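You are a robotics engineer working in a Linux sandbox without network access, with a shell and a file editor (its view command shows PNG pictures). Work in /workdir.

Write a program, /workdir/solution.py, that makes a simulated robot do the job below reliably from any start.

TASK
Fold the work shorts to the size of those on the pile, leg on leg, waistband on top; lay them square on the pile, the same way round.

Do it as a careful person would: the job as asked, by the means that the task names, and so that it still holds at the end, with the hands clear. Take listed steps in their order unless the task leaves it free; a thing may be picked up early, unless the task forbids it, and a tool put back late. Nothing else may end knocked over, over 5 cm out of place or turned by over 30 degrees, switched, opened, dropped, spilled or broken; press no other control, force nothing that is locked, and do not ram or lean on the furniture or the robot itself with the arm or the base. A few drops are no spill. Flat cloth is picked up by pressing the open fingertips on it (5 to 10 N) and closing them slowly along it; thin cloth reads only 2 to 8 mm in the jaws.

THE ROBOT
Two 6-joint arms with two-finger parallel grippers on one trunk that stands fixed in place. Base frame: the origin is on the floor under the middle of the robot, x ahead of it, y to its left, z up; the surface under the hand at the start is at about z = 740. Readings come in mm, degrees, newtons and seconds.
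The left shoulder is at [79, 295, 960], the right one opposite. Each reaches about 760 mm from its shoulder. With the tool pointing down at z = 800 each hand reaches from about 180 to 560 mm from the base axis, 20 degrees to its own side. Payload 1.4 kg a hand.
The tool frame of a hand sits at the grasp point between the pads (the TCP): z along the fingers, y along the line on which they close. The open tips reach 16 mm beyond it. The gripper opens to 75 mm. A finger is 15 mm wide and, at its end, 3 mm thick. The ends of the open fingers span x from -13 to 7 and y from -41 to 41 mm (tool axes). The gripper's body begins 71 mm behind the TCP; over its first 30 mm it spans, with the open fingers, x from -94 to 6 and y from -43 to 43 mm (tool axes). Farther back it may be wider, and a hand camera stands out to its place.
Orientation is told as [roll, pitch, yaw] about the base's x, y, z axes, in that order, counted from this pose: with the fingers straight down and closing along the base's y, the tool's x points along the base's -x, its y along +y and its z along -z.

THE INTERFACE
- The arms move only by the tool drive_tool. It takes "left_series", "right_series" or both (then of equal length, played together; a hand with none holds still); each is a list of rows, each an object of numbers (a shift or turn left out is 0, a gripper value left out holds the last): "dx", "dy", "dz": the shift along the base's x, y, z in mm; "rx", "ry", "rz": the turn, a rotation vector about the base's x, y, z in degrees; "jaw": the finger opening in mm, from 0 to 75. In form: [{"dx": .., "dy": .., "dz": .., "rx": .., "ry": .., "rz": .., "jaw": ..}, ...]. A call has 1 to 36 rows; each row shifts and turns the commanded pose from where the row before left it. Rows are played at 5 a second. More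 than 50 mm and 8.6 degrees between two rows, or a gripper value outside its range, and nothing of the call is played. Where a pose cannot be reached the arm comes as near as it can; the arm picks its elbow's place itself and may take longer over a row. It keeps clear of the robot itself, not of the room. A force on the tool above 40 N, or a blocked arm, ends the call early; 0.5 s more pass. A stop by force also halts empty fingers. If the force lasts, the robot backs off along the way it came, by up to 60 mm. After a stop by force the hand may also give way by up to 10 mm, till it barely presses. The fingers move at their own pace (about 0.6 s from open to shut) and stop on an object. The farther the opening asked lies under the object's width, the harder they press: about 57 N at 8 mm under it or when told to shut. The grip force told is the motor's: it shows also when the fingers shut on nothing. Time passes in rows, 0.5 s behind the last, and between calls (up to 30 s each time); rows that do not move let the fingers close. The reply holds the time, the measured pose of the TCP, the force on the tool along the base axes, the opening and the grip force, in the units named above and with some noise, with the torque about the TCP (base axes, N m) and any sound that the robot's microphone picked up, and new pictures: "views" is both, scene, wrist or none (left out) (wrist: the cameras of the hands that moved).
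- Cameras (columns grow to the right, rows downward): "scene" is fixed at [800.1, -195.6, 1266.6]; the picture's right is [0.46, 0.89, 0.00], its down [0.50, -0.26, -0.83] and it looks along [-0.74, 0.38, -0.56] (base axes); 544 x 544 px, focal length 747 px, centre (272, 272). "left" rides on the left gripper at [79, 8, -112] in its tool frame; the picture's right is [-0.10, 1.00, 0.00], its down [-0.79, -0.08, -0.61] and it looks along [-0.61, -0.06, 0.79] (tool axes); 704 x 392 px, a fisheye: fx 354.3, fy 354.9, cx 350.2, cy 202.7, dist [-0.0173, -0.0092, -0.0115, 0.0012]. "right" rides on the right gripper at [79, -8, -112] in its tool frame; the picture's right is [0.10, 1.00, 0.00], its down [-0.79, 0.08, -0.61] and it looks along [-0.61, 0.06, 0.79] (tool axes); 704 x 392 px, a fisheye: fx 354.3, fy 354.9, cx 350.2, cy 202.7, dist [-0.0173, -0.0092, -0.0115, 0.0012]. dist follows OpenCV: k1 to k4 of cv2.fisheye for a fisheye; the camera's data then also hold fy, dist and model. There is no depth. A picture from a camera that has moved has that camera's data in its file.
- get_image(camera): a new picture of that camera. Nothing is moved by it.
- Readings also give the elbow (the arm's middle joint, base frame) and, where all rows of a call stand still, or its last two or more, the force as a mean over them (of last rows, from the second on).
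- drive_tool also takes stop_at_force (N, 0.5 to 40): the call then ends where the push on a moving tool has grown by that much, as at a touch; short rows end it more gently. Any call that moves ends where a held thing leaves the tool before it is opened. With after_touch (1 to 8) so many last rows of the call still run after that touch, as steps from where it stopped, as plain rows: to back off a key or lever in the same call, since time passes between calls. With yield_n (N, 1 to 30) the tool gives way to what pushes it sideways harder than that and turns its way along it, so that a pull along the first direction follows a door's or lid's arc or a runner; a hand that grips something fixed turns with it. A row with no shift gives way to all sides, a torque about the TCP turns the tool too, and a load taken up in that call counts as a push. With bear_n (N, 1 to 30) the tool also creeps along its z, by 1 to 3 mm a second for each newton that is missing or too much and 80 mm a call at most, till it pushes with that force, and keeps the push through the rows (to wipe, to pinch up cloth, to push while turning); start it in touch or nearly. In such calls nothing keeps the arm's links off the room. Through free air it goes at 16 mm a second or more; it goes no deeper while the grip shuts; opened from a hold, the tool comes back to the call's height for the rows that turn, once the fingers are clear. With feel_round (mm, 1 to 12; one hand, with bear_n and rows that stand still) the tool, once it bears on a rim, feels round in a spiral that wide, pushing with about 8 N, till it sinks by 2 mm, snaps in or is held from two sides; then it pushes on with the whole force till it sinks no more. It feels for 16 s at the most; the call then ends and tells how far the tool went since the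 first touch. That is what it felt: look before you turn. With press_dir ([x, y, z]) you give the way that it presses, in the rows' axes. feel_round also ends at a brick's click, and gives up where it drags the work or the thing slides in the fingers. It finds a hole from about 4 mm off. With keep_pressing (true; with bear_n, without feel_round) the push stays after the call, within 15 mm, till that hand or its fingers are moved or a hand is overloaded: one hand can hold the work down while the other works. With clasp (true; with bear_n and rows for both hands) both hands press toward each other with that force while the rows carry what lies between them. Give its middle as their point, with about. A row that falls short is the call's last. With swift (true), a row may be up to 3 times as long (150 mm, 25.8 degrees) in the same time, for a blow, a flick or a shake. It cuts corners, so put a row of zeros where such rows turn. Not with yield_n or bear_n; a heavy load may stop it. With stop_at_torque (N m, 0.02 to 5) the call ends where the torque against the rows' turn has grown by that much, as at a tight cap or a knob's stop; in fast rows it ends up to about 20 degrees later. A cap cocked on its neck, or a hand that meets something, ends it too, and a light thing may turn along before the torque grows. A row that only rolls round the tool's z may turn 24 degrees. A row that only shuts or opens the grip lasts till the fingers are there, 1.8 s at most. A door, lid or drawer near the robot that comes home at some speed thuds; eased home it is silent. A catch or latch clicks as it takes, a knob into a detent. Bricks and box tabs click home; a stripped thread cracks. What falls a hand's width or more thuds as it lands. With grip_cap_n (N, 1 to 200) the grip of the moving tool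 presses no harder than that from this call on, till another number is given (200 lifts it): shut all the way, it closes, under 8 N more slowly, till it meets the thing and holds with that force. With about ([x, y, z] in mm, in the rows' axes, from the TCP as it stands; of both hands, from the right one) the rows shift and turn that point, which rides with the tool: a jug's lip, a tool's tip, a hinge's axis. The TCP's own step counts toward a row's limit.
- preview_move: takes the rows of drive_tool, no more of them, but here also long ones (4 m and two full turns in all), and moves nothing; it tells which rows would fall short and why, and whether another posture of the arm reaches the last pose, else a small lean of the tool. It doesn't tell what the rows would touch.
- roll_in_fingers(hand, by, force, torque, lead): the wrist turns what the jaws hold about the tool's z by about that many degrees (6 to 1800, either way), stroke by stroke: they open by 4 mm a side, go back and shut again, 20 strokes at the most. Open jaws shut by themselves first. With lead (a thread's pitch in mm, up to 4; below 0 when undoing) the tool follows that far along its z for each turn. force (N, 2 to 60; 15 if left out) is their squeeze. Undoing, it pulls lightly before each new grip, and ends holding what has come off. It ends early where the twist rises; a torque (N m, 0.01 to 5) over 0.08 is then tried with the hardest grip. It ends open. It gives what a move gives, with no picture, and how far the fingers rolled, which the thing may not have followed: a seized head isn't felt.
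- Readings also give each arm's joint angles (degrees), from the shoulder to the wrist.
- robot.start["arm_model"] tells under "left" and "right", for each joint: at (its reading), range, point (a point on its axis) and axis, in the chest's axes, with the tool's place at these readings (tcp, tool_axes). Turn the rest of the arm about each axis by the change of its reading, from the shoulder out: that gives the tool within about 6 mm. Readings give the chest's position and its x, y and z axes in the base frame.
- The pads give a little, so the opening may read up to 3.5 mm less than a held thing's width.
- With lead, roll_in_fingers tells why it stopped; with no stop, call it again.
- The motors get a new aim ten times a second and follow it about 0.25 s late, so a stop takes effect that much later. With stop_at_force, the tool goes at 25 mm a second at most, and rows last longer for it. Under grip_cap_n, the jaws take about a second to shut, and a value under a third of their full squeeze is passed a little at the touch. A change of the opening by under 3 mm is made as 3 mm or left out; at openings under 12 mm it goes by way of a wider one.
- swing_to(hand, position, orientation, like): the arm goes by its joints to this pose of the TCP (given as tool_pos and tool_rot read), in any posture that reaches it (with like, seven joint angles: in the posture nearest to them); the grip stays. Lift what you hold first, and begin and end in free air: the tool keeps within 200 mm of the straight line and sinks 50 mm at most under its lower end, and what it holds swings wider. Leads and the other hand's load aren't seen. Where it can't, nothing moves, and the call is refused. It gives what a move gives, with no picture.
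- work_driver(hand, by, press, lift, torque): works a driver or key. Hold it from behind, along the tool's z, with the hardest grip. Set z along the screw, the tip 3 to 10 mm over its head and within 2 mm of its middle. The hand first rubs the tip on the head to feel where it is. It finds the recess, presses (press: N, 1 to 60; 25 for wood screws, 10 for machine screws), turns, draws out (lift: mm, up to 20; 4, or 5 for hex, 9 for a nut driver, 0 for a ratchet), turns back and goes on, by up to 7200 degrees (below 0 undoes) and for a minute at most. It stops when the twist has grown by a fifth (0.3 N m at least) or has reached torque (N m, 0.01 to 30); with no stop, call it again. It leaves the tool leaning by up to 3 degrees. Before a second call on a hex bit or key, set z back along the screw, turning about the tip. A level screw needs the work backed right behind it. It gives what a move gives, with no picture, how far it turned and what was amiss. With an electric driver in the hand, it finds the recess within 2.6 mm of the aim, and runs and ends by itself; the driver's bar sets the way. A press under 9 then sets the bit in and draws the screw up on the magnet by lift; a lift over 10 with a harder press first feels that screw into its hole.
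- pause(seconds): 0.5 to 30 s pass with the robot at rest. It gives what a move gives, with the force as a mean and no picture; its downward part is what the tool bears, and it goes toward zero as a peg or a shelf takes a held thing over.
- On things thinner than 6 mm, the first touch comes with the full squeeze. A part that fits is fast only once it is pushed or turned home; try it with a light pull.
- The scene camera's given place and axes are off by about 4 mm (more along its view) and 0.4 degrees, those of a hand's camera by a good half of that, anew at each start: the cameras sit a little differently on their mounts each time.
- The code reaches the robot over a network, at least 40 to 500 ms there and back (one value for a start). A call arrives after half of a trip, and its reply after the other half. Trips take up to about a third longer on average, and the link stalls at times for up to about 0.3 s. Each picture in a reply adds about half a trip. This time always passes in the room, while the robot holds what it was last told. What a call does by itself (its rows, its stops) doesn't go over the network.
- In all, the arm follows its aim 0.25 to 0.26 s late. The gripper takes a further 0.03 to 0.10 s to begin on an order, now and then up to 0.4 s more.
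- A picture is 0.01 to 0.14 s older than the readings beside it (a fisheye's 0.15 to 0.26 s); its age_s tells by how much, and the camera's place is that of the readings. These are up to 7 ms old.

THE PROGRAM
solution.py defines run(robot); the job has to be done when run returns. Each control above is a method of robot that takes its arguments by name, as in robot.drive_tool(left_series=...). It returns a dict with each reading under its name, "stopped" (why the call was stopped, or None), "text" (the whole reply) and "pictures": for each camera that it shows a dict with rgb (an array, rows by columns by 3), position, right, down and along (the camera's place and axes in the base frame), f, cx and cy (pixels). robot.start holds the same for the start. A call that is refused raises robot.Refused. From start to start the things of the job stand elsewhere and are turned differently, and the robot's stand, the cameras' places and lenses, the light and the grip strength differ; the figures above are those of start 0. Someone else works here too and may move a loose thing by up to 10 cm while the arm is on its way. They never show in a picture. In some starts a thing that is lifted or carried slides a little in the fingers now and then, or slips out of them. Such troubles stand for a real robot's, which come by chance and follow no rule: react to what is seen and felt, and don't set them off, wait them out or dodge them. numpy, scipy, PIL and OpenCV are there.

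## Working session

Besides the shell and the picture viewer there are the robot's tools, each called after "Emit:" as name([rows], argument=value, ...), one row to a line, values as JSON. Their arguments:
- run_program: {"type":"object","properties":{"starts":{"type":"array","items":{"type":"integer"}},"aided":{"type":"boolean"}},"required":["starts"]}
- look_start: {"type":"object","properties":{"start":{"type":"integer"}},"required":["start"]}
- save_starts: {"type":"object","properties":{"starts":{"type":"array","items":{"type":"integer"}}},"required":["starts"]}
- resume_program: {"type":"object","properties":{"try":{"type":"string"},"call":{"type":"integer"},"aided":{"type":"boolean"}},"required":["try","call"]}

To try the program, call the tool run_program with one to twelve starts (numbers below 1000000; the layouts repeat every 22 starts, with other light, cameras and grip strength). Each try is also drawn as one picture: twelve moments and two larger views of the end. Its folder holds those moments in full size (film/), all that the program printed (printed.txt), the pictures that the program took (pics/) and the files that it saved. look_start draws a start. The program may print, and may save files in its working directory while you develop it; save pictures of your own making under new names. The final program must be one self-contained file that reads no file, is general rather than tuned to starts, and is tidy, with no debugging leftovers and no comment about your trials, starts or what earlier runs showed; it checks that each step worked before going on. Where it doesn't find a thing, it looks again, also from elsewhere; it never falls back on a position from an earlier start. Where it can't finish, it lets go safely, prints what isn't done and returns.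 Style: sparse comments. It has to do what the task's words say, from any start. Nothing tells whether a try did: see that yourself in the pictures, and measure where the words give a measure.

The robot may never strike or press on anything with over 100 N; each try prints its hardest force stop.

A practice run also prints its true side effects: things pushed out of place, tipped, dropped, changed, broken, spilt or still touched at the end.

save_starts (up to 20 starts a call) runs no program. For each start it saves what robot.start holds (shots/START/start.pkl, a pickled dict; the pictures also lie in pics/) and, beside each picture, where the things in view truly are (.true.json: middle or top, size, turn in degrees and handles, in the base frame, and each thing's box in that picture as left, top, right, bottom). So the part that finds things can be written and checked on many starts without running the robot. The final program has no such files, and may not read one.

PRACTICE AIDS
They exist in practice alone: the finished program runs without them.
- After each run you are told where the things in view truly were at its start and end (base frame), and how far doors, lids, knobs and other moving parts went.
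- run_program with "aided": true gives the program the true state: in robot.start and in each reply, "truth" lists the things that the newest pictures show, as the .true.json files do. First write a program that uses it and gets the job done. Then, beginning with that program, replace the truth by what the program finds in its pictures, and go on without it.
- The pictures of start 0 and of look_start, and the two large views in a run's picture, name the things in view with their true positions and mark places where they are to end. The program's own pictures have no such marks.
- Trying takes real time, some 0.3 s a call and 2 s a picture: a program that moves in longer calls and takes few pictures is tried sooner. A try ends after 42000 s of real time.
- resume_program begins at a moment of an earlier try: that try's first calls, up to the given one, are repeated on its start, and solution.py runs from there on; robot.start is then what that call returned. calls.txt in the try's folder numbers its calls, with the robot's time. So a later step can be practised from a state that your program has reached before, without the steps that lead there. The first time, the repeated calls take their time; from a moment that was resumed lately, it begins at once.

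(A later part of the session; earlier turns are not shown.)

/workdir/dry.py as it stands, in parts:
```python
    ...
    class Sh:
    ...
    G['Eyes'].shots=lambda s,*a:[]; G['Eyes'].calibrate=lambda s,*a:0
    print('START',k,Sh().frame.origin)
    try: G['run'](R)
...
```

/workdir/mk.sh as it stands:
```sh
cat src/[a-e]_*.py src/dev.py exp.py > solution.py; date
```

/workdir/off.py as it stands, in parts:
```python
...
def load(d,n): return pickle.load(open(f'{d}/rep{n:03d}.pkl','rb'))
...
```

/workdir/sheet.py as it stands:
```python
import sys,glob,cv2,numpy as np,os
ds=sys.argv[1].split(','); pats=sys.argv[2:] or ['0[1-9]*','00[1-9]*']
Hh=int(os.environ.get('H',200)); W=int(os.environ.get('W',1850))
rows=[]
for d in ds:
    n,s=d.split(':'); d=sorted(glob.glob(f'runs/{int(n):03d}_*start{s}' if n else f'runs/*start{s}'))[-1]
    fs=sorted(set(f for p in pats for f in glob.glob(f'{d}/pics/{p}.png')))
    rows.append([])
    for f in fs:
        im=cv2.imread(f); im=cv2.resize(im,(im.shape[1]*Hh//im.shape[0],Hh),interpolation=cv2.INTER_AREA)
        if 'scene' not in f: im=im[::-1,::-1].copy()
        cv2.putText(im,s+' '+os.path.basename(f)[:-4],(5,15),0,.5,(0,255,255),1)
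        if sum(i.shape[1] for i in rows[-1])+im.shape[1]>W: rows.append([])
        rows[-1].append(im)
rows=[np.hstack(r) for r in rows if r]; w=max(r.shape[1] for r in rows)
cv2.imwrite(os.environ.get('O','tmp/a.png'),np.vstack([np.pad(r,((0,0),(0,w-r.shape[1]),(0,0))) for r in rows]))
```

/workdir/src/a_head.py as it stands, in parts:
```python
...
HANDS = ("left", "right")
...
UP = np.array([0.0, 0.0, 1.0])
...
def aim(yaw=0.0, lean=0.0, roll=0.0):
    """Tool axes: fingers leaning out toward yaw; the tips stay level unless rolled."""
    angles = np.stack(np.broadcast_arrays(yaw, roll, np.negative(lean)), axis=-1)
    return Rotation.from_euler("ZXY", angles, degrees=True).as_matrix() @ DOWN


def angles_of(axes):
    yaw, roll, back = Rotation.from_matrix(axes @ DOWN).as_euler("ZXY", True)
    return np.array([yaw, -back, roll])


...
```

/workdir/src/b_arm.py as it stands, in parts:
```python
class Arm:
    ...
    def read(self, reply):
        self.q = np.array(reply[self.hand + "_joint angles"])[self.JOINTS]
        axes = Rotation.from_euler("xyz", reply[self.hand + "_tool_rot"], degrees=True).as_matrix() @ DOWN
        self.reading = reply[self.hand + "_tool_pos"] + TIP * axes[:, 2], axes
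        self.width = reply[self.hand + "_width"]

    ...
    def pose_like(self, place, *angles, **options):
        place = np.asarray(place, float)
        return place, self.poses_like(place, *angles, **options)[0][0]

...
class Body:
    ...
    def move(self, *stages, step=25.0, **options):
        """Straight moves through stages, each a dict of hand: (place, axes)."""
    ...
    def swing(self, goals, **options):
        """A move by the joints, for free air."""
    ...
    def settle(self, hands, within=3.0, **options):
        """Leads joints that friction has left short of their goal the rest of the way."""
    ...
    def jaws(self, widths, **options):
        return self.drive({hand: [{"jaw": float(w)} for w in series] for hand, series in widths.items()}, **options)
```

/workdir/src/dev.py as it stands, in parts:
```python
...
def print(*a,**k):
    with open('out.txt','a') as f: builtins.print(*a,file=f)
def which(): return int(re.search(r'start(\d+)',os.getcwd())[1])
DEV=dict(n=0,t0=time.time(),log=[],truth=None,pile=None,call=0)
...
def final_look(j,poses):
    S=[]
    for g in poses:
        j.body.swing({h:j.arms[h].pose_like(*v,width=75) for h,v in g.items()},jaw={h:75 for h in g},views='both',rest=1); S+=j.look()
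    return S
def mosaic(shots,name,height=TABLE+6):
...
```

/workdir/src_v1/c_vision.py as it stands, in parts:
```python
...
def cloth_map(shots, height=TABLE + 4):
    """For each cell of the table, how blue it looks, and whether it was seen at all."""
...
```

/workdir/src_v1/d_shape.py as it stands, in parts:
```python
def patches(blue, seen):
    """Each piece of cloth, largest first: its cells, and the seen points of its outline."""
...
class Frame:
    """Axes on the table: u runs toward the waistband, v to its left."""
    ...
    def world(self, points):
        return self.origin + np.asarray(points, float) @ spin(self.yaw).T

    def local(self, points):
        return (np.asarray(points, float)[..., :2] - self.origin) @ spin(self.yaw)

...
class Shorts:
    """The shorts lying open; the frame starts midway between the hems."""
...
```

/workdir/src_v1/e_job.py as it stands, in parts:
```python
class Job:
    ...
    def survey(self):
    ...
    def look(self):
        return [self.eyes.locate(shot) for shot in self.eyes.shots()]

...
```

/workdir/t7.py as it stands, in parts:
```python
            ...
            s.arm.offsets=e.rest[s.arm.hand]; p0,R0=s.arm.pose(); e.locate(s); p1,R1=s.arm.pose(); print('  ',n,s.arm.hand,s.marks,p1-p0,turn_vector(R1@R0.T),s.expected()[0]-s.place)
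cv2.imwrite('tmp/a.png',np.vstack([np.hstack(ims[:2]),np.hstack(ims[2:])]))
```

Emit:
run_program(starts=[2,14,15,8,5,3], aided=true)

```text
start 2: the program ran to its end; ended at 63 s after 20 calls; force stops 0; side effects: none; picture: runs/011_start2/film.png
truly, at the start (base frame, mm): work shorts middle [428.0, -20.0, 743.0], its own corners (two of the hem, then the upper outer ends) [[190.0, 297.0, 747.0], [190.0, -337.0, 746.0], [670.0, -218.0, 747.0], [669.0, 175.0, 751.0]], the middle of its top edge [670.0, -20.0, 742.0], 100% lying open; folded work shorts middle [338.0, -514.0, 764.0], turned -86.0 degrees; folded work shorts middle [343.0, -507.0, 748.0], turned -88.0 degrees
truly, at the end (base frame, mm): work shorts middle [525.0, 141.0, 748.0], its own corners (two of the hem, then the upper outer ends) [[349.0, 248.0, 744.0], [526.0, -177.0, 745.0], [745.0, 251.0, 745.0], [648.0, 180.0, 753.0]], the middle of its top edge [615.0, 361.0, 742.0], 56% lying open; folded work shorts middle [338.0, -514.0, 764.0], turned -86.0 degrees; folded work shorts middle [343.0, -507.0, 748.0], turned -88.0 degrees

start 14: the program ran to its end; ended at 58 s after 17 calls; force stops 0; side effects: none; picture: runs/011_start14/film.png
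truly, at the start (base frame, mm): work shorts middle [428.0, -20.0, 743.0], its own corners (two of the hem, then the upper outer ends) [[190.0, 297.0, 747.0], [190.0, -337.0, 746.0], [670.0, -218.0, 747.0], [669.0, 175.0, 751.0]], the middle of its top edge [670.0, -20.0, 742.0], 100% lying open
truly, at the end (base frame, mm): work shorts middle [428.0, 131.0, 750.0], its own corners (two of the hem, then the upper outer ends) [[283.0, 75.0, 742.0], [244.0, -68.0, 741.0], [661.0, 169.0, 756.0], [651.0, 194.0, 744.0]], the middle of its top edge [578.0, 345.0, 755.0], 44% lying open; folded work shorts middle [426.0, -531.0, 764.0], turned -88.0 degrees; folded work shorts middle [431.0, -525.0, 748.0], turned -91.0 degrees

start 15: the program ran to its end; ended at 87 s after 25 calls; force stops 0; side effects: none; picture: runs/011_start15/film.png
truly, at the start (base frame, mm): work shorts middle [428.0, -20.0, 743.0], its own corners (two of the hem, then the upper outer ends) [[190.0, 297.0, 747.0], [190.0, -337.0, 746.0], [670.0, -218.0, 747.0], [669.0, 175.0, 751.0]], the middle of its top edge [670.0, -20.0, 742.0], 100% lying open; folded work shorts middle [315.0, -536.0, 764.0], turned -96.0 degrees
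truly, at the end (base frame, mm): work shorts middle [467.0, 160.0, 747.0], its own corners (two of the hem, then the upper outer ends) [[274.0, -16.0, 741.0], [294.0, -76.0, 742.0], [714.0, 180.0, 754.0], [697.0, 205.0, 741.0]], the middle of its top edge [643.0, 359.0, 746.0], 50% lying open

start 8: the program ran to its end; ended at 72 s after 21 calls; force stops 0; side effects: none; picture: runs/011_start8/film.png
truly, at the start (base frame, mm): work shorts middle [428.0, -20.0, 743.0], its own corners (two of the hem, then the upper outer ends) [[190.0, 297.0, 747.0], [190.0, -337.0, 746.0], [670.0, -218.0, 747.0], [669.0, 175.0, 751.0]], the middle of its top edge [670.0, -20.0, 742.0], 100% lying open; folded work shorts middle [372.0, -511.0, 764.0], turned -86.0 degrees; folded work shorts middle [378.0, -504.0, 748.0], turned -89.0 degrees
truly, at the end (base frame, mm): work shorts middle [518.0, 128.0, 751.0], its own corners (two of the hem, then the upper outer ends) [[367.0, 283.0, 743.0], [483.0, -201.0, 745.0], [720.0, 217.0, 744.0], [623.0, 153.0, 762.0]], the middle of its top edge [594.0, 335.0, 744.0], 53% lying open; folded work shorts middle [372.0, -511.0, 764.0], turned -86.0 degrees; folded work shorts middle [378.0, -504.0, 748.0], turned -89.0 degrees

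start 5: the program ran to its end; ended at 86 s after 25 calls; force stops 0; side effects: none; picture: runs/011_start5/film.png
truly, at the start (base frame, mm): work shorts middle [428.0, -20.0, 743.0], its own corners (two of the hem, then the upper outer ends) [[190.0, 297.0, 747.0], [190.0, -337.0, 746.0], [670.0, -218.0, 747.0], [669.0, 175.0, 751.0]], the middle of its top edge [670.0, -20.0, 742.0], 100% lying open; folded work shorts middle [372.0, -531.0, 764.0], turned -76.0 degrees; folded work shorts middle [376.0, -524.0, 748.0], turned -78.0 degrees
truly, at the end (base frame, mm): work shorts middle [444.0, 163.0, 747.0], its own corners (two of the hem, then the upper outer ends) [[257.0, -46.0, 741.0], [279.0, -71.0, 759.0], [696.0, 180.0, 747.0], [673.0, 204.0, 741.0]], the middle of its top edge [622.0, 360.0, 752.0], 51% lying open

start 3: the program ran to its end; ended at 68 s after 21 calls; force stops 0; side effects: none; picture: runs/011_start3/film.png
truly, at the start (base frame, mm): work shorts middle [428.0, -20.0, 743.0], its own corners (two of the hem, then the upper outer ends) [[190.0, 297.0, 747.0], [190.0, -337.0, 746.0], [670.0, -218.0, 747.0], [669.0, 175.0, 751.0]], the middle of its top edge [670.0, -20.0, 742.0], 100% lying open
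truly, at the end (base frame, mm): work shorts middle [554.0, 144.0, 748.0], its own corners (two of the hem, then the upper outer ends) [[380.0, 256.0, 743.0], [553.0, -180.0, 745.0], [778.0, 253.0, 745.0], [681.0, 186.0, 746.0]], the middle of its top edge [644.0, 370.0, 748.0], 58% lying open
```

```bash
cd /workdir && cat > ends.py <<'E'
import sys,glob,cv2,numpy as np,os
# ends.py RUN name x0 x1 [starts]
n=int(sys.argv[1]); names=sys.argv[2].split(','); y0,y1=map(int,sys.argv[3:5]); sc=float(os.environ.get('S',.7))
ds=[f'runs/{n:03d}_start{s}' for s in sys.argv[5:]] or sorted(glob.glob(f'runs/{n:03d}_*'))
ims=[]
for d in ds:
  for name in names:
    if os.path.exists(f'{d}/{name}.png'):
        im=cv2.imread(f'{d}/{name}.png')[:,500-y0:500-y1]; im=cv2.resize(im,None,fx=sc,fy=sc,interpolation=cv2.INTER_AREA)
        im=np.clip(im*1.25,0,255).astype(np.uint8); cv2.putText(im,d.split('start')[-1]+' '+name,(5,20),0,.6,(0,255,255),2); ims.append(im)
c=min(len(ims),int(os.environ.get('W',1800))//ims[0].shape[1]); ims+=[ims[0]*0]*(-len(ims)%c)
cv2.imwrite('tmp/a.png',np.vstack([np.hstack(ims[i:i+c]) for i in range(0,len(ims),c)]))
E
python3 ends.py 11 end 500 -280 14 15 5; for s in 14 15 5 2; do echo == $s; grep -A3 -E '^#' runs/011_start$s/out.txt | grep -E '!!' | cut -c1-200; done; sed -n '18,200p' runs/011_start5/out.txt | cut -c1-170 | grep -v PLAN | sed -n '1,75p'
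```

```text
== 14
== 15
== 5
== 2
#5 t 20.6 real 24 rows 3 gap 129 
    r [384.9 -21.2 756.5] err[-1.2 -0.4  4.5][0.2 0.2 0.3] F[1.0, -1.2, 2.3] w75.0 g0.1
   T [[190, 297, 747], [190, -337, 746], [670, -218, 747], [669, 175, 751]] neck [670 -20 742] top 758.0 open 1.0
#6 t 21.7 real 25 rows 1 gap 130 
    r [384.5 -21.6 748.5] err[-1.6 -0.8 -3.5][-0.1  0.4  0. ] F[-1.5, -2.0, 0.4] w75.0 g0.1
   T [[190, 297, 747], [190, -337, 746], [670, -218, 747], [669, 175, 751]] neck [670 -20 742] top 758.0 open 1.0
#7 t 23.1 real 35 rows 3 gap 132 
    r [385.2 -23.5 739.7] err[-0.9 -2.7 -2.3][-0.6  0.1  0. ] F[1.5, -1.0, 10.0] w75.0 g0.0
   T [[190, 297, 746], [190, -337, 746], [670, -219, 746], [669, 175, 750]] neck [670 -20 742] top 758.0 open 1.0
#8 t 31.6 real 177 rows 7 gap 131 
    r [385.6 -21.7 739.6] err[-0.5 -0.9 -2.4][-0.4 -0.1 -0.1] F[2.6, 0.6, 9.9] w6.4 g9.9
   T [[193, 269, 744], [196, -310, 752], [655, -214, 746], [652, 171, 750]] neck [665 -21 742] top 761.0 open 0.94
#9 t 33.2 real 200 rows 3 gap 127 
    r [384.9 -21.9 757.4] err[-1.2 -1.1 -9.6][-0.5  0.2  0. ] F[0.1, -0.3, -2.5] w6.4 g8.6
   T [[193, 268, 744], [195, -309, 752], [655, -213, 747], [652, 170, 750]] neck [665 -20 742] top 772.0 open 0.94
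#10 t 34.8 real 213 rows 2 gap 127 
    r [382.5 -23.7 759. ] err[-3.6 -2.9 -8. ][-0.9  0.8  0. ] F[0.2, -0.9, -2.9] w40.3 g0.0
   T [[193, 268, 744], [195, -309, 752], [655, -213, 746], [652, 170, 750]] neck [666 -20 742] top 769.0 open 0.94
#11 t 36.1 real 214 rows 2 gap 122 
    r [389.6 -19.3 805.6] err[ 3.5  1.5 -6.4][-0.  -0.3 -0.1] F[-0.6, -1.0, -0.7] w75.0 g0.2
   T [[193, 268, 744], [195, -309, 752], [655, -213, 746], [652, 170, 750]] neck [666 -20 742] top 769.0 open 0.94
#12 t 39.5 real 216 rows 12 gap 184 
    r [273.1 -26.7 847.1] err[-3.  -6.4 -4.9][-1.2  1.3  0. ] F[5.0, 3.4, 0.0] w75.0 g0.1
    l [516.9 263.7 900.3] err[-3.2  3.7  0.3][ 0.7  0.6 -0.4] F[-6.3, 0.0, -0.5] w75.0 g0.0
   T [[193, 268, 744], [195, -309, 752], [655, -213, 746], [652, 170, 750]] neck [666 -20 742] top 769.0 open 0.94
#13 t 42.3 real 219 rows 10 gap 27 
    r [257.2 -21.1 788.7] err[ 1.1 -0.8  1.7][ 0.3 -0.3 -0. ] F[0.4, -0.4, 2.5] w75.0 g0.0
    l [619.7 -22.6 788.4] err[-6.5 -0.9  1.4][ 0.   0.8 -0.9] F[-8.2, 6.4, 0.5] w75.0 g0.1
   T [[193, 268, 744], [195, -309, 752], [655, -213, 746], [652, 170, 750]] neck [666 -20 742] top 769.0 open 0.94
[72, 197, 86]
#14 t 45.3 real 222 rows 3 gap 31 
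    l [621.1 -24.  757.2] err[-5.1 -2.3  5.2][ 0.2  0.7 -0.6] F[0.9, -0.6, 2.4] w75.0 g0.0
    r [255.3 -22.7 755.3] err[-0.8 -2.4  3.3][-0.3  0.2 -0.4] F[0.0, 0.6, 2.2] w75.0 g0.1
   T [[193, 268, 744], [195, -309, 752], [655, -213, 746], [652, 170, 750]] neck [666 -20 742] top 769.0 open 0.94
#15 t 46.5 real 224 rows 1 gap 32 
    r [256.1 -22.  749.3] err[ 0.  -1.7 -2.7][-0.   0.2  0.4] F[-3.1, -3.6, 1.1] w75.0 g0.1
    l [627.9 -23.8 755.7] err[ 1.7 -2.1  3.6][-0.5 -0.8  0. ] F[-4.1, 2.5, 2.0] w75.0 g0.1
   T [[193, 268, 744], [195, -309, 752], [655, -213, 746], [652, 170, 750]] neck [666 -20 742] top 769.0 open 0.94
#16 t 48.1 real 239 rows 3 gap 31 
    l [623.9 -20.8 743.2] err[-2.3  1.   1.2][0.1 0.5 0.1] F[-2.9, 2.1, 8.7] w75.0 g0.0
    r [258.9 -19.4 741. ] err[ 2.9  0.9 -1. ][ 0.3 -0.6  0.4] F[2.3, 1.2, 11.0] w74.8 g0.0
   T [[193, 268, 744], [195, -309, 752], [655, -213, 746], [652, 170, 750]] neck [665 -20 742] top 769.0 open 0.94
#17 t 57.0 real 363 rows 7 gap 32 
    r [257.9 -19.2 740.6] err[ 1.8  1.2 -1.4][ 0.5 -0.3  0.4] F[0.6, 0.0, 9.7] w4.4 g7.3
    l [624.  -19.7 742.2] err[-2.2  2.   0.2][0.3 0.4 0.3] F[-1.9, -0.2, 9.6] w7.0 g18.6
   T [[176, 238, 744], [186, -271, 755], [669, -183, 747], [661, 140, 749]] neck [659 -16 774] top 779.0 open 0.87
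#18 t 58.8 real 387 rows 3 gap 25 
    l [623.9 -17.2 757.8] err[ -2.3   4.5 -14.2][0.6 0.5 0.6] F[0.2, -0.5, -3.2] w6.8 g17.6
    r [259.1 -18.4 767.4] err[ 3.   2.  -4.6][ 0.5 -0.2  0.4] F[0.9, -0.6, -2.1] w4.4 g6.2
   T [[175, 235, 744], [186, -270, 755], [668, -180, 748], [660, 139, 750]] neck [656 -15 783] top 793.0 open 0.86
#19 t 64.0 real 435 rows 17 gap 145 
    l [ 627.1    7.8 1038.4] err[ -6.   -0.9 -26.7][ 1.6  3.6 -0.8] F[-0.6, -1.6, -3.0] w6.6 g16.3
    r [ 293.7 -131.9 1059.1] err[ 3.7 -1.9 -6. ][-1.2 -0.1 -0.1] F[0.1, 1.7, -5.3] w4.4 g6.1
   T [[233, -176, 806], [265, -196, 799], [667, -14, 872], [639, 28, 875]] neck [ 653   29 1057] top 1084.0 open 0.13
#20 t 68.6 real 467 rows 14 gap 44 
    l [603.4 170.6 873.3] err[-13.7   2.  -21.7][1.  4.2 0.4] F[6.5, -2.9, -1.4] w6.6 g16.4
    r [273.8  29.1 895.7] err[-0.1 -0.9  0.7][ 0.4 -0.   0.4] F[-4.4, -5.5, -2.9] w4.4 g5.7
   T [[207, -81, 741], [235, -111, 756], [661, 100, 742], [630, 157, 741]] neck [638 180 896] top 925.0 open 0.26
#21 t 73.0 real 499 rows 12 gap 85 
    l [595.5 321.9 761.1] err[-6.1 -1.7 -1. ][-0.2  1.4 -0.2] F[0.6, -1.2, 1.7] w6.6 g16.4
    r [262.2 186.9 767.8] err[3.7 1.8 5.8][ 0.8 -0.7  0.4] F[1.9, 2.7, 1.2] w4.4 g5.8
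   T [[257, -46, 741], [279, -71, 759], [696, 181, 748], [673, 204, 741]] neck [630 339 786] top 793.0 open 0.47
#22 t 75.2 real 513 rows 2 gap 84 
    l [597.4 323.8 762.1] err[-4.2  0.1  0. ][-0.1  0.6 -0.1] F[1.0, -0.3, 0.2] w49.5 g0.0
    r [263.  191.1 768.3] err[4.5 6.1 6.3][ 1.6 -0.7  0.2] F[0.7, 0.3, 0.8] w50.4 g0.1
   T [[257, -46, 741], [279, -71, 759], [696, 180, 747], [673, 204, 741]] neck [623 354 768] top 776.0 open 0.51
#23 t 77.8 real 522 rows 6 gap 79 
    l [599.9 368.  836.1] err[ 2.8 -0.6 -4. ][-0.9 -0.7 -0.1] F[-1.3, 0.6, -2.3] w49.5 g0.0
    r [256.9 231.8 836.2] err[ 2.9  1.8 -3.8][ 0.4 -0.6  0.1] F[4.1, 7.9, -0.7] w50.4 g0.1
   T [[257, -46, 741], [279, -71, 759], [696, 180, 747], [673, 204, 741]] neck [622 360 752] top 765.0 open 0.51
#24 t 81.0 real 525 rows 11 gap 245 
    l [503.2 279.2 962.6] err[ 3.2 -0.8  2.6][ 0.1 -1.   0.3] F[-8.4, 0.3, -4.3] w74.6 g0.1
    r [ 331.4 -129.7  958.3] err[ 1.4  0.2 -1.7][-0.2  0.4 -0.8] F[3.1, 4.1, 1.4] w75.0 g0.1
   T [[257, -46, 741], [279, -71, 759], [696, 180, 747], [673, 204, 741]] neck [622 360 752] top 765.0 open 0.51
#25 t 85.2 real 529 rows 7 gap 267 
```

View /workdir/tmp/a.png

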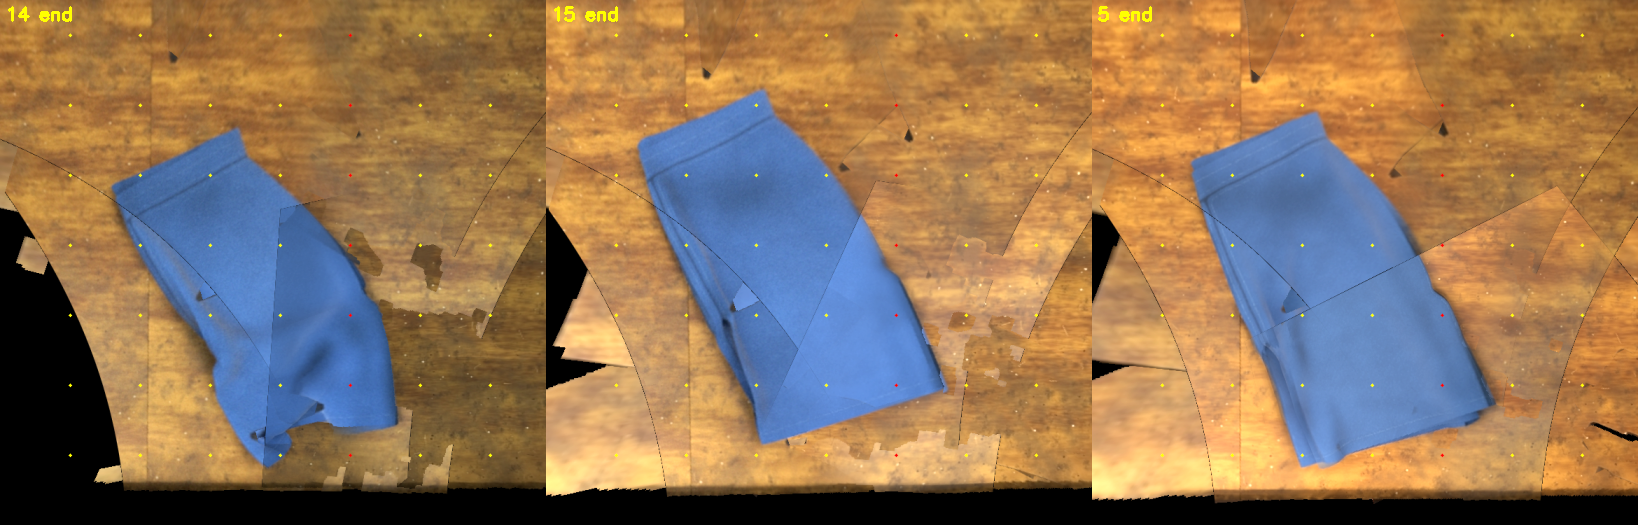

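```bash
cd /workdir && for s in 15 14 2 8 3; do echo == $s; grep -A3 -E '^#.*rows 7 ' runs/011_start$s/out.txt | grep -E ' w[0-9]\.' | cut -c1-140; done; grep -B1 -A4 -E '^#(17|19|20|23) ' runs/011_start15/out.txt | grep ' T '; ls runs/011_start15/pics/*.png | xargs -n1 basename | tr '\n' ' '; H=260 python3 sheet.py 11:15 '00[5-9]*' '01*' '02[0-5]*'
```

```text
== 15
    r [394.7 -15.9 741.5] err[-0.9 -2.4 -0.5][-0.5 -0.  -0.1] F[-1.3, -2.2, 9.8] w6.4 g17.2
    r [243.1 -16.1 743.8] err[ 2.5 -0.7  1.8][-0.2 -0.8  0.5] F[-0.8, -2.4, 12.3] w4.4 g9.4
    l [632.9 -11.2 744.4] err[-2.7 -0.7  2.4][0.  0.2 0.2] F[-4.6, 1.7, 10.8] w7.2 g17.0
== 14
    r [301.8 -21.5 739.5] err[ 1.4 -2.2 -2.5][-0.5 -0.4 -0.2] F[1.8, 0.4, 10.7] w2.0 g58.0
    l [634.2 -21.8 745.8] err[-1.1  0.8  3.8][0.2 0.5 0.1] F[-0.5, -1.0, 12.0] w6.1 g22.2
== 2
    l [652.2 -23.2 760.6] err[ 9.2 -4.3 18.6][-1.2 -2.8  0.6] F[-1.2, -0.2, 12.4] w4.8 g50.0
    r [258.2 -19.6 741.3] err[ 0.2 -0.8 -0.7][-0.4 -0.2 -0.1] F[2.8, 0.1, 12.3] w0.0 g38.5
== 8
    l [628.4 -17.8 739.6] err[-4.5  1.1 -2.4][0.5 0.9 0.1] F[-7.3, 4.0, 8.7] w7.2 g11.4
    r [289.  -18.6 738.8] err[ 1.   0.5 -3.2][ 0.1 -0.4 -0. ] F[1.0, -0.8, 8.5] w0.0 g41.3
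== 3
    l [632.8 -18.3 745.6] err[-0.3  1.5  3.6][-0.4 -0.2  0.1] F[0.7, -0.5, 9.3] w6.4 g14.4
    r [233.9 -23.8 737.5] err[ 1.1 -3.9 -4.6][-1.3 -0.9  0.1] F[1.2, -0.8, 8.2] w0.0 g45.4
   T [[193, 268, 752], [192, -309, 744], [655, -216, 745], [655, 169, 753]] neck [669 -19 742] top 767.0 open 0.95
   T [[179, 229, 756], [185, -276, 745], [668, -181, 745], [662, 141, 753]] neck [666 -17 766] top 775.0 open 0.87
   T [[210, -118, 813], [216, -151, 811], [676, -10, 866], [657, 29, 870]] neck [ 673   26 1043] top 1082.0 open 0.14
   T [[225, -58, 741], [241, -119, 741], [681, 90, 741], [653, 145, 741]] neck [659 178 886] top 921.0 open 0.29
   T [[274, -16, 741], [294, -76, 742], [714, 180, 754], [697, 205, 741]] neck [643 359 746] top 775.0 open 0.5
000_left.png 000_right.png 000_scene.png 001_left.png 001_right.png 002_left.png 002_right.png 002_scene.png 003_left.png 003_right.png 004_right.png 008_right.png 009_right.png 016_left.png 016_right.png 016_scene.png 019_left.png 019_right.png 020_left.png 020_right.png 022_left.png 022_right.png 022_scene.png 023_left.png 023_right.png 023_scene.png 024_left.png 024_right.png 024_scene.png 025_left.png 025_right.png 025_scene.png 026_left.png 026_right.png 028_left.png 028_right.png 028_scene.png 029_left.png 029_right.png 029_scene.png 
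```

View /workdir/tmp/a.png

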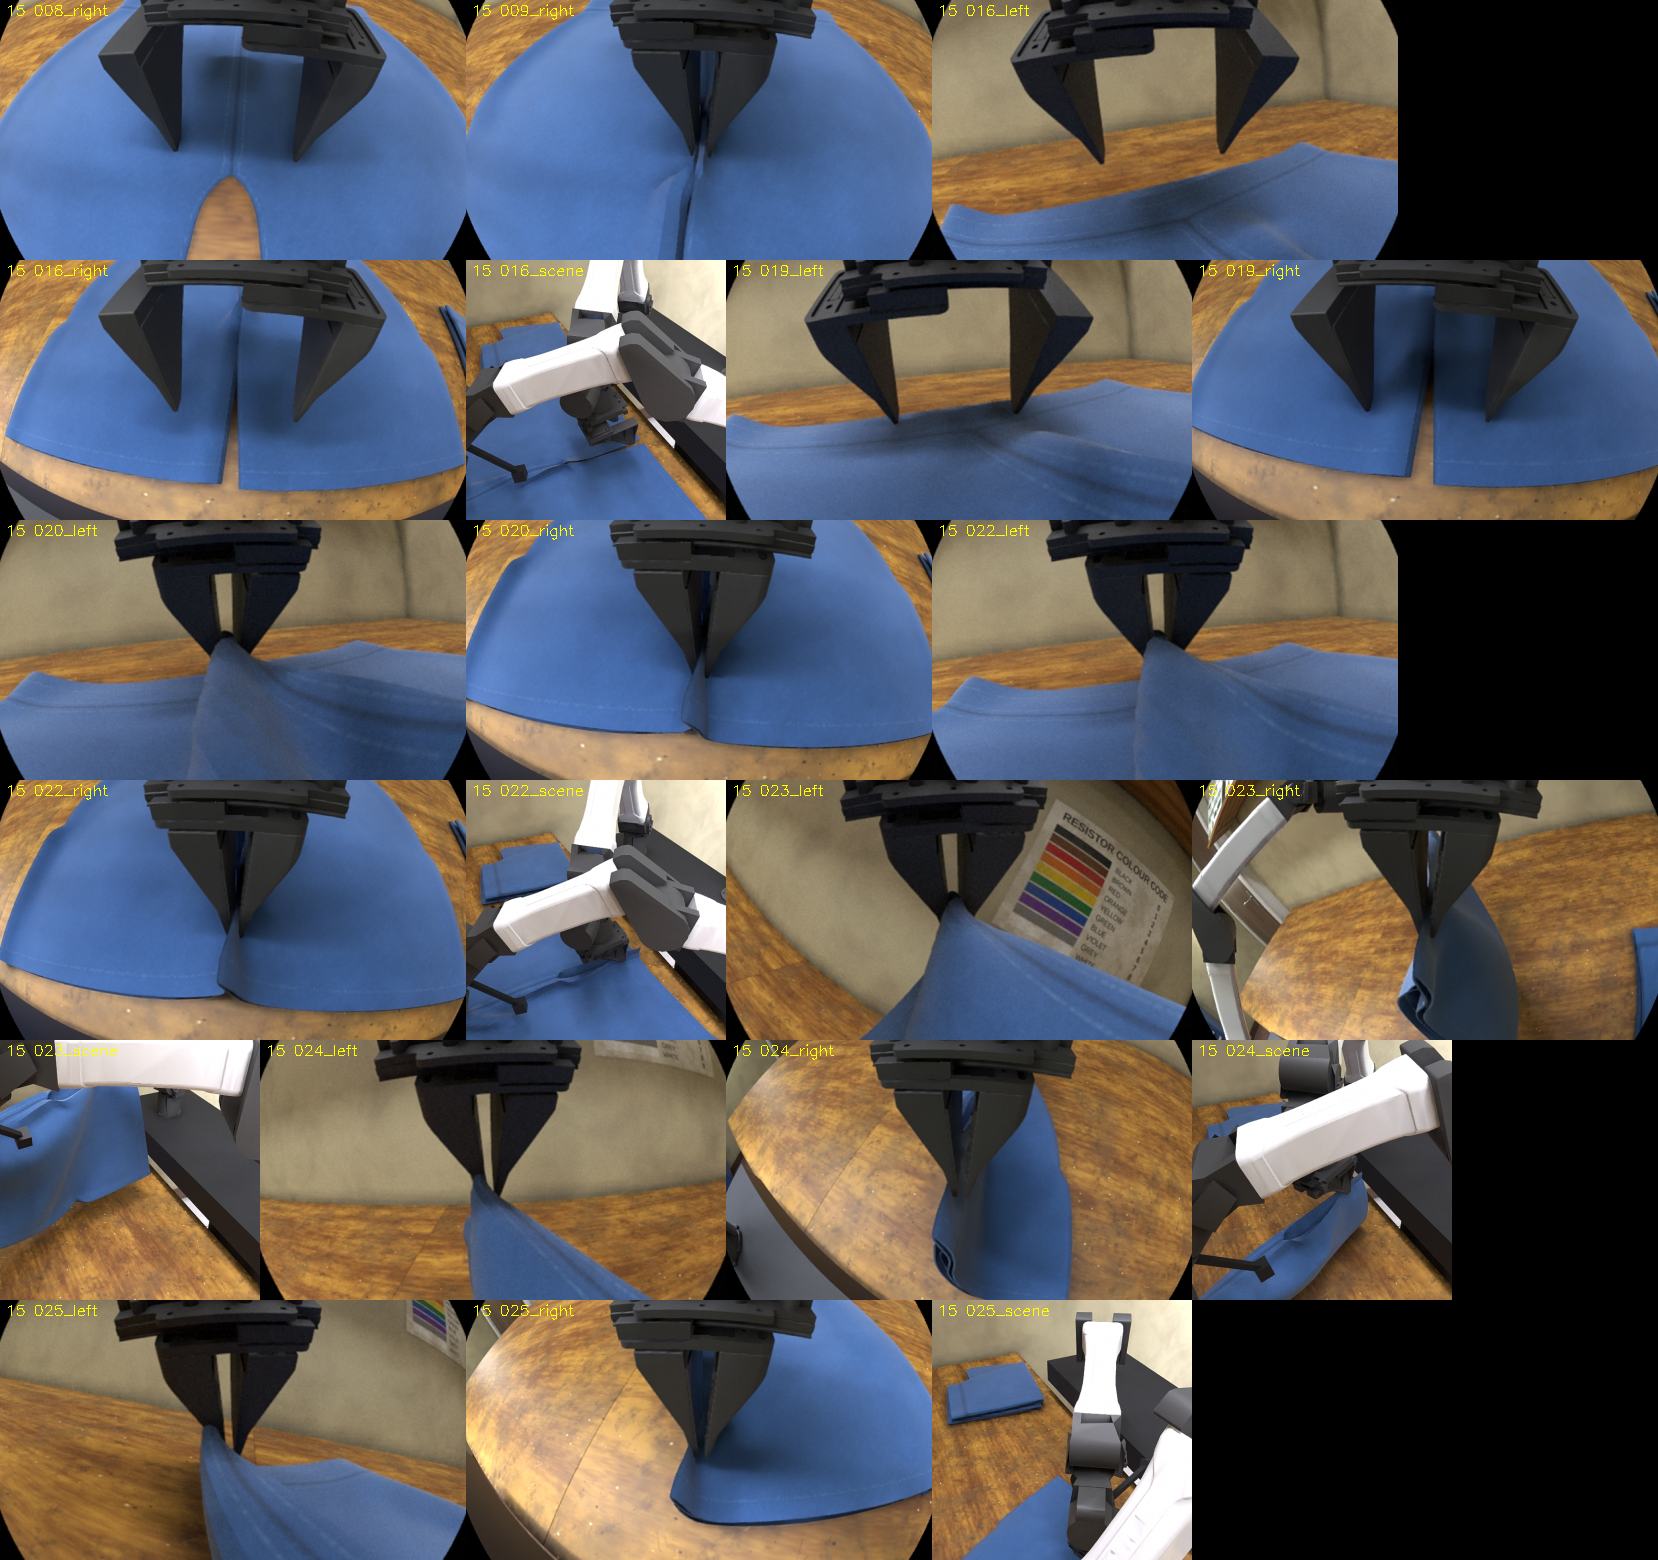

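```bash
cd /workdir && cat >> src/d_shape.py <<'E'
def fit_outline(outline, rim, frame):
    """The frame near the given one that lays a known outline on the seen rim, and the share that fits."""
    tree, rim = cKDTree(outline), rim[::3]
    x = np.r_[frame.origin, frame.yaw]
    for scale in (25, 4):
        fit = least_squares(lambda x: tree.query(Frame(x[:2], x[2]).local(rim))[0], x, loss="cauchy",
                            f_scale=scale, x_scale=[1, 1, 0.2], max_nfev=40)
        x = fit.x
    return Frame(x[:2], x[2]), np.mean(fit.fun < 15)


E
cat > exp.py <<'E'
def run(robot):
    j=Job(robot); b=j.body; A=j.arms; k=which()
    P=dict(uN=60,uF=445,wN=75,yF=-14,rows=6,w2=75,roll=30,hand='right')
    P.update({2:dict(wN=55),14:dict(yF=-4,rows=4),15:dict(wN=45,uN=50,w2=55),8:dict(uN=75,wN=60,roll=45),5:dict(uN=75,rows=4,roll=10),3:dict(uN=50,wN=60,rows=3)}[k])
    sh=Shorts(*patches(*cloth_map(j.survey()))[0]); F=sh.frame
    print(F.origin,F.yaw,sh.length,sh.crotch,sh.even)
    def up(g,d): return {h:(p+d*UP,R) for h,(p,R) in g.items()}
    def show(g): print('PLAN',{h:(p.round().tolist(),angles_of(R).round().tolist()) for h,(p,R) in g.items()}); return g
    def pinch(g,w):
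        b.move(up(g,10),step=15,jaw=w); b.settle(g)
        b.move(g,step=4,push={h:-8*UP for h in g},views='wrist')
        b.jaws({h:np.r_[np.linspace(w[h],14,P['rows'])[1:],0,0] for h in g},views='wrist')
    g={'right':A['right'].pose_like(F.at(205,0,2),0,0,width=75,costs=(3,1,0),rise=45)}
    b.swing(up(g,45),views='wrist',rest=1); j.look(); pinch(g,{'right':75})
    b.move(up(g,25),step=10,push={'right':0*UP}); b.jaws({'right':[20,40]}); b.move(up(g,70),jaw={'right':75})
    g=show({'right':A['right'].pose_like(F.at(P['uN'],0,2),0,0,width=75,costs=(3,1,0),rise=45),
       'left':A['left'].pose_like(F.at(P['uF'],0,2),P['yF'],25,width=75,costs=(2,1,0),rise=45)})
    b.swing({'right':(g['right'][0]+[20,0,110],g['right'][1]),'left':((520,260,900),aim(-20,30))})
    b.swing(up(g,45),views='both',rest=1); print([s.marks for s in j.look()])
    pinch(g,{'right':P['wN'],'left':75})
    b.move(up(g,30),step=10,push={h:1.5*UP for h in HANDS})
    span=P['uF']-P['uN']-5; a0={h:angles_of(R) for h,(p,R) in g.items()}
    def stage(x,y,yaw,zn,zf,roll=0):
        G=Frame([x,y],yaw)
        return show({h:A[h].pose_like(G.at(u,0,z),a0[h][0]+yaw,a0[h][1],roll,costs=(1,1.5,.7)) for h,u,z in (('right',0,zn),('left',(span**2-(zn-zf)**2)**.5,zf))})
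    x,y=g['right'][0][:2]; Ln=293-P['wN']/2; Lf=178
    S0,S1=np.array([335,-300,41.]),np.array([240,20,24.])
    b.move(stage(x+10,y-30,6,130,110),stage(x+40,y-90,15,Ln+35,Lf+50),stage(*S0,Ln+35,Lf+40),step=25,views='both',rest=2)
    def down(s,roll=0,dz=0):
        return stage(*(S0+s*(S1-S0)),np.interp(s,[0,.3,.5,.7,.87,1],[Ln+5,.87*Ln,.7*Ln,.46*Ln,.22*Ln,20])+dz,np.interp(s,[0,.3,.5,.7,.87,1],[Lf+5,.92*Lf,.78*Lf,.55*Lf,.3*Lf,20])+dz,roll)
    b.move(down(0),down(.3),down(.5),step=20,views='both')
    b.move(down(.7,-5),down(.87,-15),down(1,-25),step=20,views='both',push={h:0*UP for h in HANDS})
    b.jaws({h:[25,50] for h in HANDS},views='wrist')
    b.move(down(1.08,-20,8),down(1.12,-10,80),step=20)
    S=final_look(j,[{'left':((500,200,960),-35,10),'right':((330,-200,960),70,0)},{'left':((330,200,960),-70,0),'right':((420,-500,970),-30,0)}])
    mosaic(S,'half.png'); mosaic(S[-3:],'pile.png',770)
    G=Frame(Frame(S1[:2],S1[2]).world([-P['uN'],45]),S1[2])
    cells,rim=min(patches(*cloth_map(S)),key=lambda p:np.linalg.norm(p[0].mean(0)-G.world([240,-140])))
    outline=np.vstack([sh.rim[sh.rim[:,1]<0],np.c_[np.arange(sh.crotch,sh.length),0*np.arange(sh.crotch,sh.length)]])
    G,share=fit_outline(outline,rim,G); print('half',G.origin,G.yaw,share)
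    h='right'; g=show({h:A[h].pose_like(G.at(200,-143,4),G.yaw-90,0,width=75,costs=(3,1,0),rise=45)})
    b.swing({'left':((300,400,960),aim(-20,0)),h:(g[h][0]+45*UP,g[h][1])},views='wrist',rest=1); j.look()
    pinch(g,{h:P['w2']})
    b.move(up(g,30),step=10,push={h:3*UP})
    T=DEV['pile']; psi=pile_yaw(T); Q=Frame(T['centre'][:2],psi); Q=Frame(Q.world([-139,15]),psi); L=280-P['w2']/2; e=P['w2']/2
    dy=angles_of(g[h][1])[0]-G.yaw
    def at(p,yaw,roll): return show({h:A[h].pose_like(p,yaw+dy,0,roll,costs=(2,1.5,.4))})
    b.move(at(g[h][0]+[0,-20,150],G.yaw,5),at(g[h][0]+[0,-60,L+60],G.yaw,20),step=20,views='both',rest=2)
    b.move(at(Q.at(e+330,0,32+L+20),psi,40),step=25,views='both',rest=2)
    def lay(d,z,roll): return at(Q.at(e+d,0,32+z),psi,roll)
    b.move(lay(320,L-15,40),lay(220,L-75,30),lay(150,.8*(L-78),30),step=20,views='both')
    b.move(lay(80,.5*(L-78),P['roll']),lay(30,45,P['roll']),lay(0,25,P['roll']),step=20,views='both',push={h:0*UP})
    b.jaws({h:[20,40]},views='wrist')
    b.move(lay(-30,40,P['roll']),lay(-30,110,10),step=20)
    c=T['centre']
    S=final_look(j,[{'left':((330,-100,960),-60,30),'right':((c[0]+60,c[1]-30,990),-30,0)}])
    mosaic([s for s in S if s.arm and s.arm.hand=='right'],'end.png',780)
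    print('REL',Q.local(np.array(DEV['truth']['own_corners']+[DEV['truth']['neck']])).round().tolist(),'want [202,-174]x2 [278,-54]x2 [278,143]',DEV['pile']['centre'],c)
E
python3 - <<'E'
import json,glob
f=glob.glob('/workdir/shots/2/**/*.true.json',recursive=True)
for x in f:
    j=json.load(open(x)); 
    for t in (j if isinstance(j,list) else list(j.values())[0]):
        if 'folded' in str(t): print(t); break
E
```

```text
Traceback (most recent call last):
  File "<stdin>", line 5, in <module>
TypeError: 'float' object is not iterable
```

```bash
cd /workdir && python3 - <<'E'
import json,glob
for k in range(22):
    T={}
    for x in glob.glob(f'shots/{k}/**/*.true.json',recursive=True):
        j=json.load(open(x))
        for t in j.get('things',j.get('truth')):
            if 'folded' in t['name'] and t['centre'][2]>756: T['p']=t
            if t['name']=='work shorts': T['s']=t
    if k==2: print(T)
    print(k,T['s']['own_corners'][0][0],T['s']['neck'][1],{a:b for a,b in T.get('p',{}).items() if a in('centre','yaw','yaw_deg','turn')})
E
```

```text
0 190.0 80.0 {'centre': [331.0, -448.0, 764.0], 'yaw': -99.0}
1 240.0 -70.0 {}
{'s': {'name': 'work shorts', 'centre': [428.0, -20.0, 743.0], 'corners': [[190.0, 297.0, 747.0], [190.0, -337.0, 746.0], [670.0, -218.0, 747.0], [669.0, 175.0, 751.0]], 'top_z': 758.0, 'own_corners': [[190.0, 297.0, 747.0], [190.0, -337.0, 746.0], [670.0, -218.0, 747.0], [669.0, 175.0, 751.0]], 'lies_open': 1.0, 'neck': [670.0, -20.0, 742.0], 'box': [41, -21, 602, 270]}, 'p': {'name': 'folded work shorts', 'centre': [338.0, -514.0, 764.0], 'size': [317.0, 278.0, 16.0], 'yaw': -86.0, 'tilt': 0, 'foot_top_z': [756.0, 772.0], 'box': [-22, 44, 133, 223]}}
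2 190.0 -20.0 {'centre': [338.0, -514.0, 764.0], 'yaw': -86.0}
3 190.0 -20.0 {}
4 190.0 -20.0 {}
5 190.0 -20.0 {'centre': [372.0, -531.0, 764.0], 'yaw': -76.0}
6 190.0 80.0 {'centre': [320.0, -429.0, 764.0], 'yaw': -90.0}
7 190.0 -20.0 {'centre': [433.0, -532.0, 764.0], 'yaw': -96.0}
8 190.0 -20.0 {'centre': [372.0, -511.0, 764.0], 'yaw': -86.0}
9 240.0 -70.0 {'centre': [437.0, -601.0, 764.0], 'yaw': -93.0}
10 190.0 -20.0 {}
11 190.0 -70.0 {'centre': [457.0, -582.0, 764.0], 'yaw': -79.0}
12 190.0 80.0 {'centre': [361.0, -455.0, 764.0], 'yaw': -94.0}
13 190.0 -20.0 {'centre': [429.0, -529.0, 764.0], 'yaw': -85.0}
14 190.0 -20.0 {}
15 190.0 -20.0 {'centre': [315.0, -536.0, 764.0], 'yaw': -96.0}
16 190.0 -20.0 {'centre': [318.0, -520.0, 764.0], 'yaw': -86.0}
17 240.0 30.0 {}
18 190.0 -70.0 {'centre': [374.0, -576.0, 764.0], 'yaw': -91.0}
19 190.0 -20.0 {'centre': [350.0, -551.0, 764.0], 'yaw': -106.0}
20 190.0 -20.0 {}
21 190.0 -20.0 {'centre': [396.0, -558.0, 764.0], 'yaw': -82.0}
```

```bash
cd /workdir && sed -i "s/psi=pile_yaw(T)/psi=T['yaw']+90/" exp.py && python3 - <<'E'
s=open('dry.py').read()
s=s.replace("    print('START'","""    G['patches']=lambda *a:[(np.zeros((2,2)),0)]; Sh.rim=np.zeros((2,2)); G['fit_outline']=lambda o,r,f:(f,1)
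    PILES={3:(446,-542,-95),4:(412,-527,-80),14:(426,-531,-88),0:(331,-448,-99),2:(338,-514,-86),5:(372,-531,-76),6:(320,-429,-90),7:(433,-532,-96),8:(372,-511,-86),9:(437,-601,-93),11:(457,-582,-79),12:(361,-455,-94),13:(429,-529,-85),15:(315,-536,-96),16:(318,-520,-86),18:(374,-576,-91),19:(350,-551,-106),21:(396,-558,-82)}
    G['DEV']['pile']=dict(centre=PILES[k][:2],yaw=PILES[k][2]); G['DEV']['truth']=T
    print('START'""")
open('dry.py','w').write(s)
E
sh mk.sh && python3 dry.py 15 3 | cut -c1-150
```

```text
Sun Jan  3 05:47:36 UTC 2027
START 15 [190. -20.]
  play 6 gap 124 228 clear 130
  play 9 gap 302 541 clear 125
  play 13 gap 263 263 clear 110
[190. -20.] 0.0 480 185 1
  play 13 gap 131 131 clear 120
  play 3 gap 132 136 clear 85
  play 3 gap 136 138 clear 75
  play 3 gap 133 133 clear 83
  play 2 gap 128 128 clear 122
PLAN {'right': ([240.0, -20.0, 742.0], [-0.0, -9.0, 0.0]), 'left': ([635.0, -20.0, 742.0], [-14.0, 43.0, 0.0])}
  play 11 gap 83 192 clear 88
  play 9 gap 46 46 clear 51
[]
  play 3 gap 47 50 clear 18
  play 3 gap 50 51 clear 9
  play 4 gap 48 48 clear 16
PLAN {'right': ([250.0, -50.0, 870.0], [6.0, -9.0, 0.0]), 'left': ([637.0, -9.0, 850.0], [-8.0, 43.0, -6.0])}
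PLAN {'right': ([280.0, -110.0, 1046.0], [7.0, 3.0, 24.0]), 'left': ([649.0, -11.0, 968.0], [1.0, 52.0, -18.0])}
PLAN {'right': ([335.0, -300.0, 1046.0], [49.0, -3.0, -24.0]), 'left': ([622.0, -51.0, 958.0], [23.0, 46.0, -30.0])}
TROUBLE the right hand cannot reach [ 291. -148. 1046.]
START 3 [190. -20.]
  play 8 gap 141 228 clear 126
  play 9 gap 302 541 clear 125
  play 13 gap 263 263 clear 110
[190. -20.] 0.0 480 185 1
  play 13 gap 130 130 clear 120
  play 3 gap 132 135 clear 85
  play 3 gap 136 138 clear 75
  play 3 gap 133 133 clear 83
  play 2 gap 128 128 clear 122
PLAN {'right': ([240.0, -20.0, 742.0], [-0.0, -9.0, 0.0]), 'left': ([635.0, -20.0, 742.0], [-14.0, 43.0, 0.0])}
  play 11 gap 83 192 clear 88
  play 9 gap 46 46 clear 51
[]
  play 3 gap 47 50 clear 18
  play 3 gap 51 51 clear 9
  play 3 gap 48 48 clear 18
PLAN {'right': ([250.0, -50.0, 870.0], [6.0, -9.0, 0.0]), 'left': ([637.0, -9.0, 850.0], [-8.0, 43.0, -6.0])}
PLAN {'right': ([280.0, -110.0, 1038.0], [3.0, -0.0, 24.0]), 'left': ([651.0, -11.0, 968.0], [1.0, 52.0, -18.0])}
PLAN {'right': ([335.0, -300.0, 1038.0], [45.0, -0.0, -18.0]), 'left': ([623.0, -50.0, 958.0], [23.0, 46.0, -30.0])}
TROUBLE the right hand cannot reach [ 291. -148. 1038.]
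```

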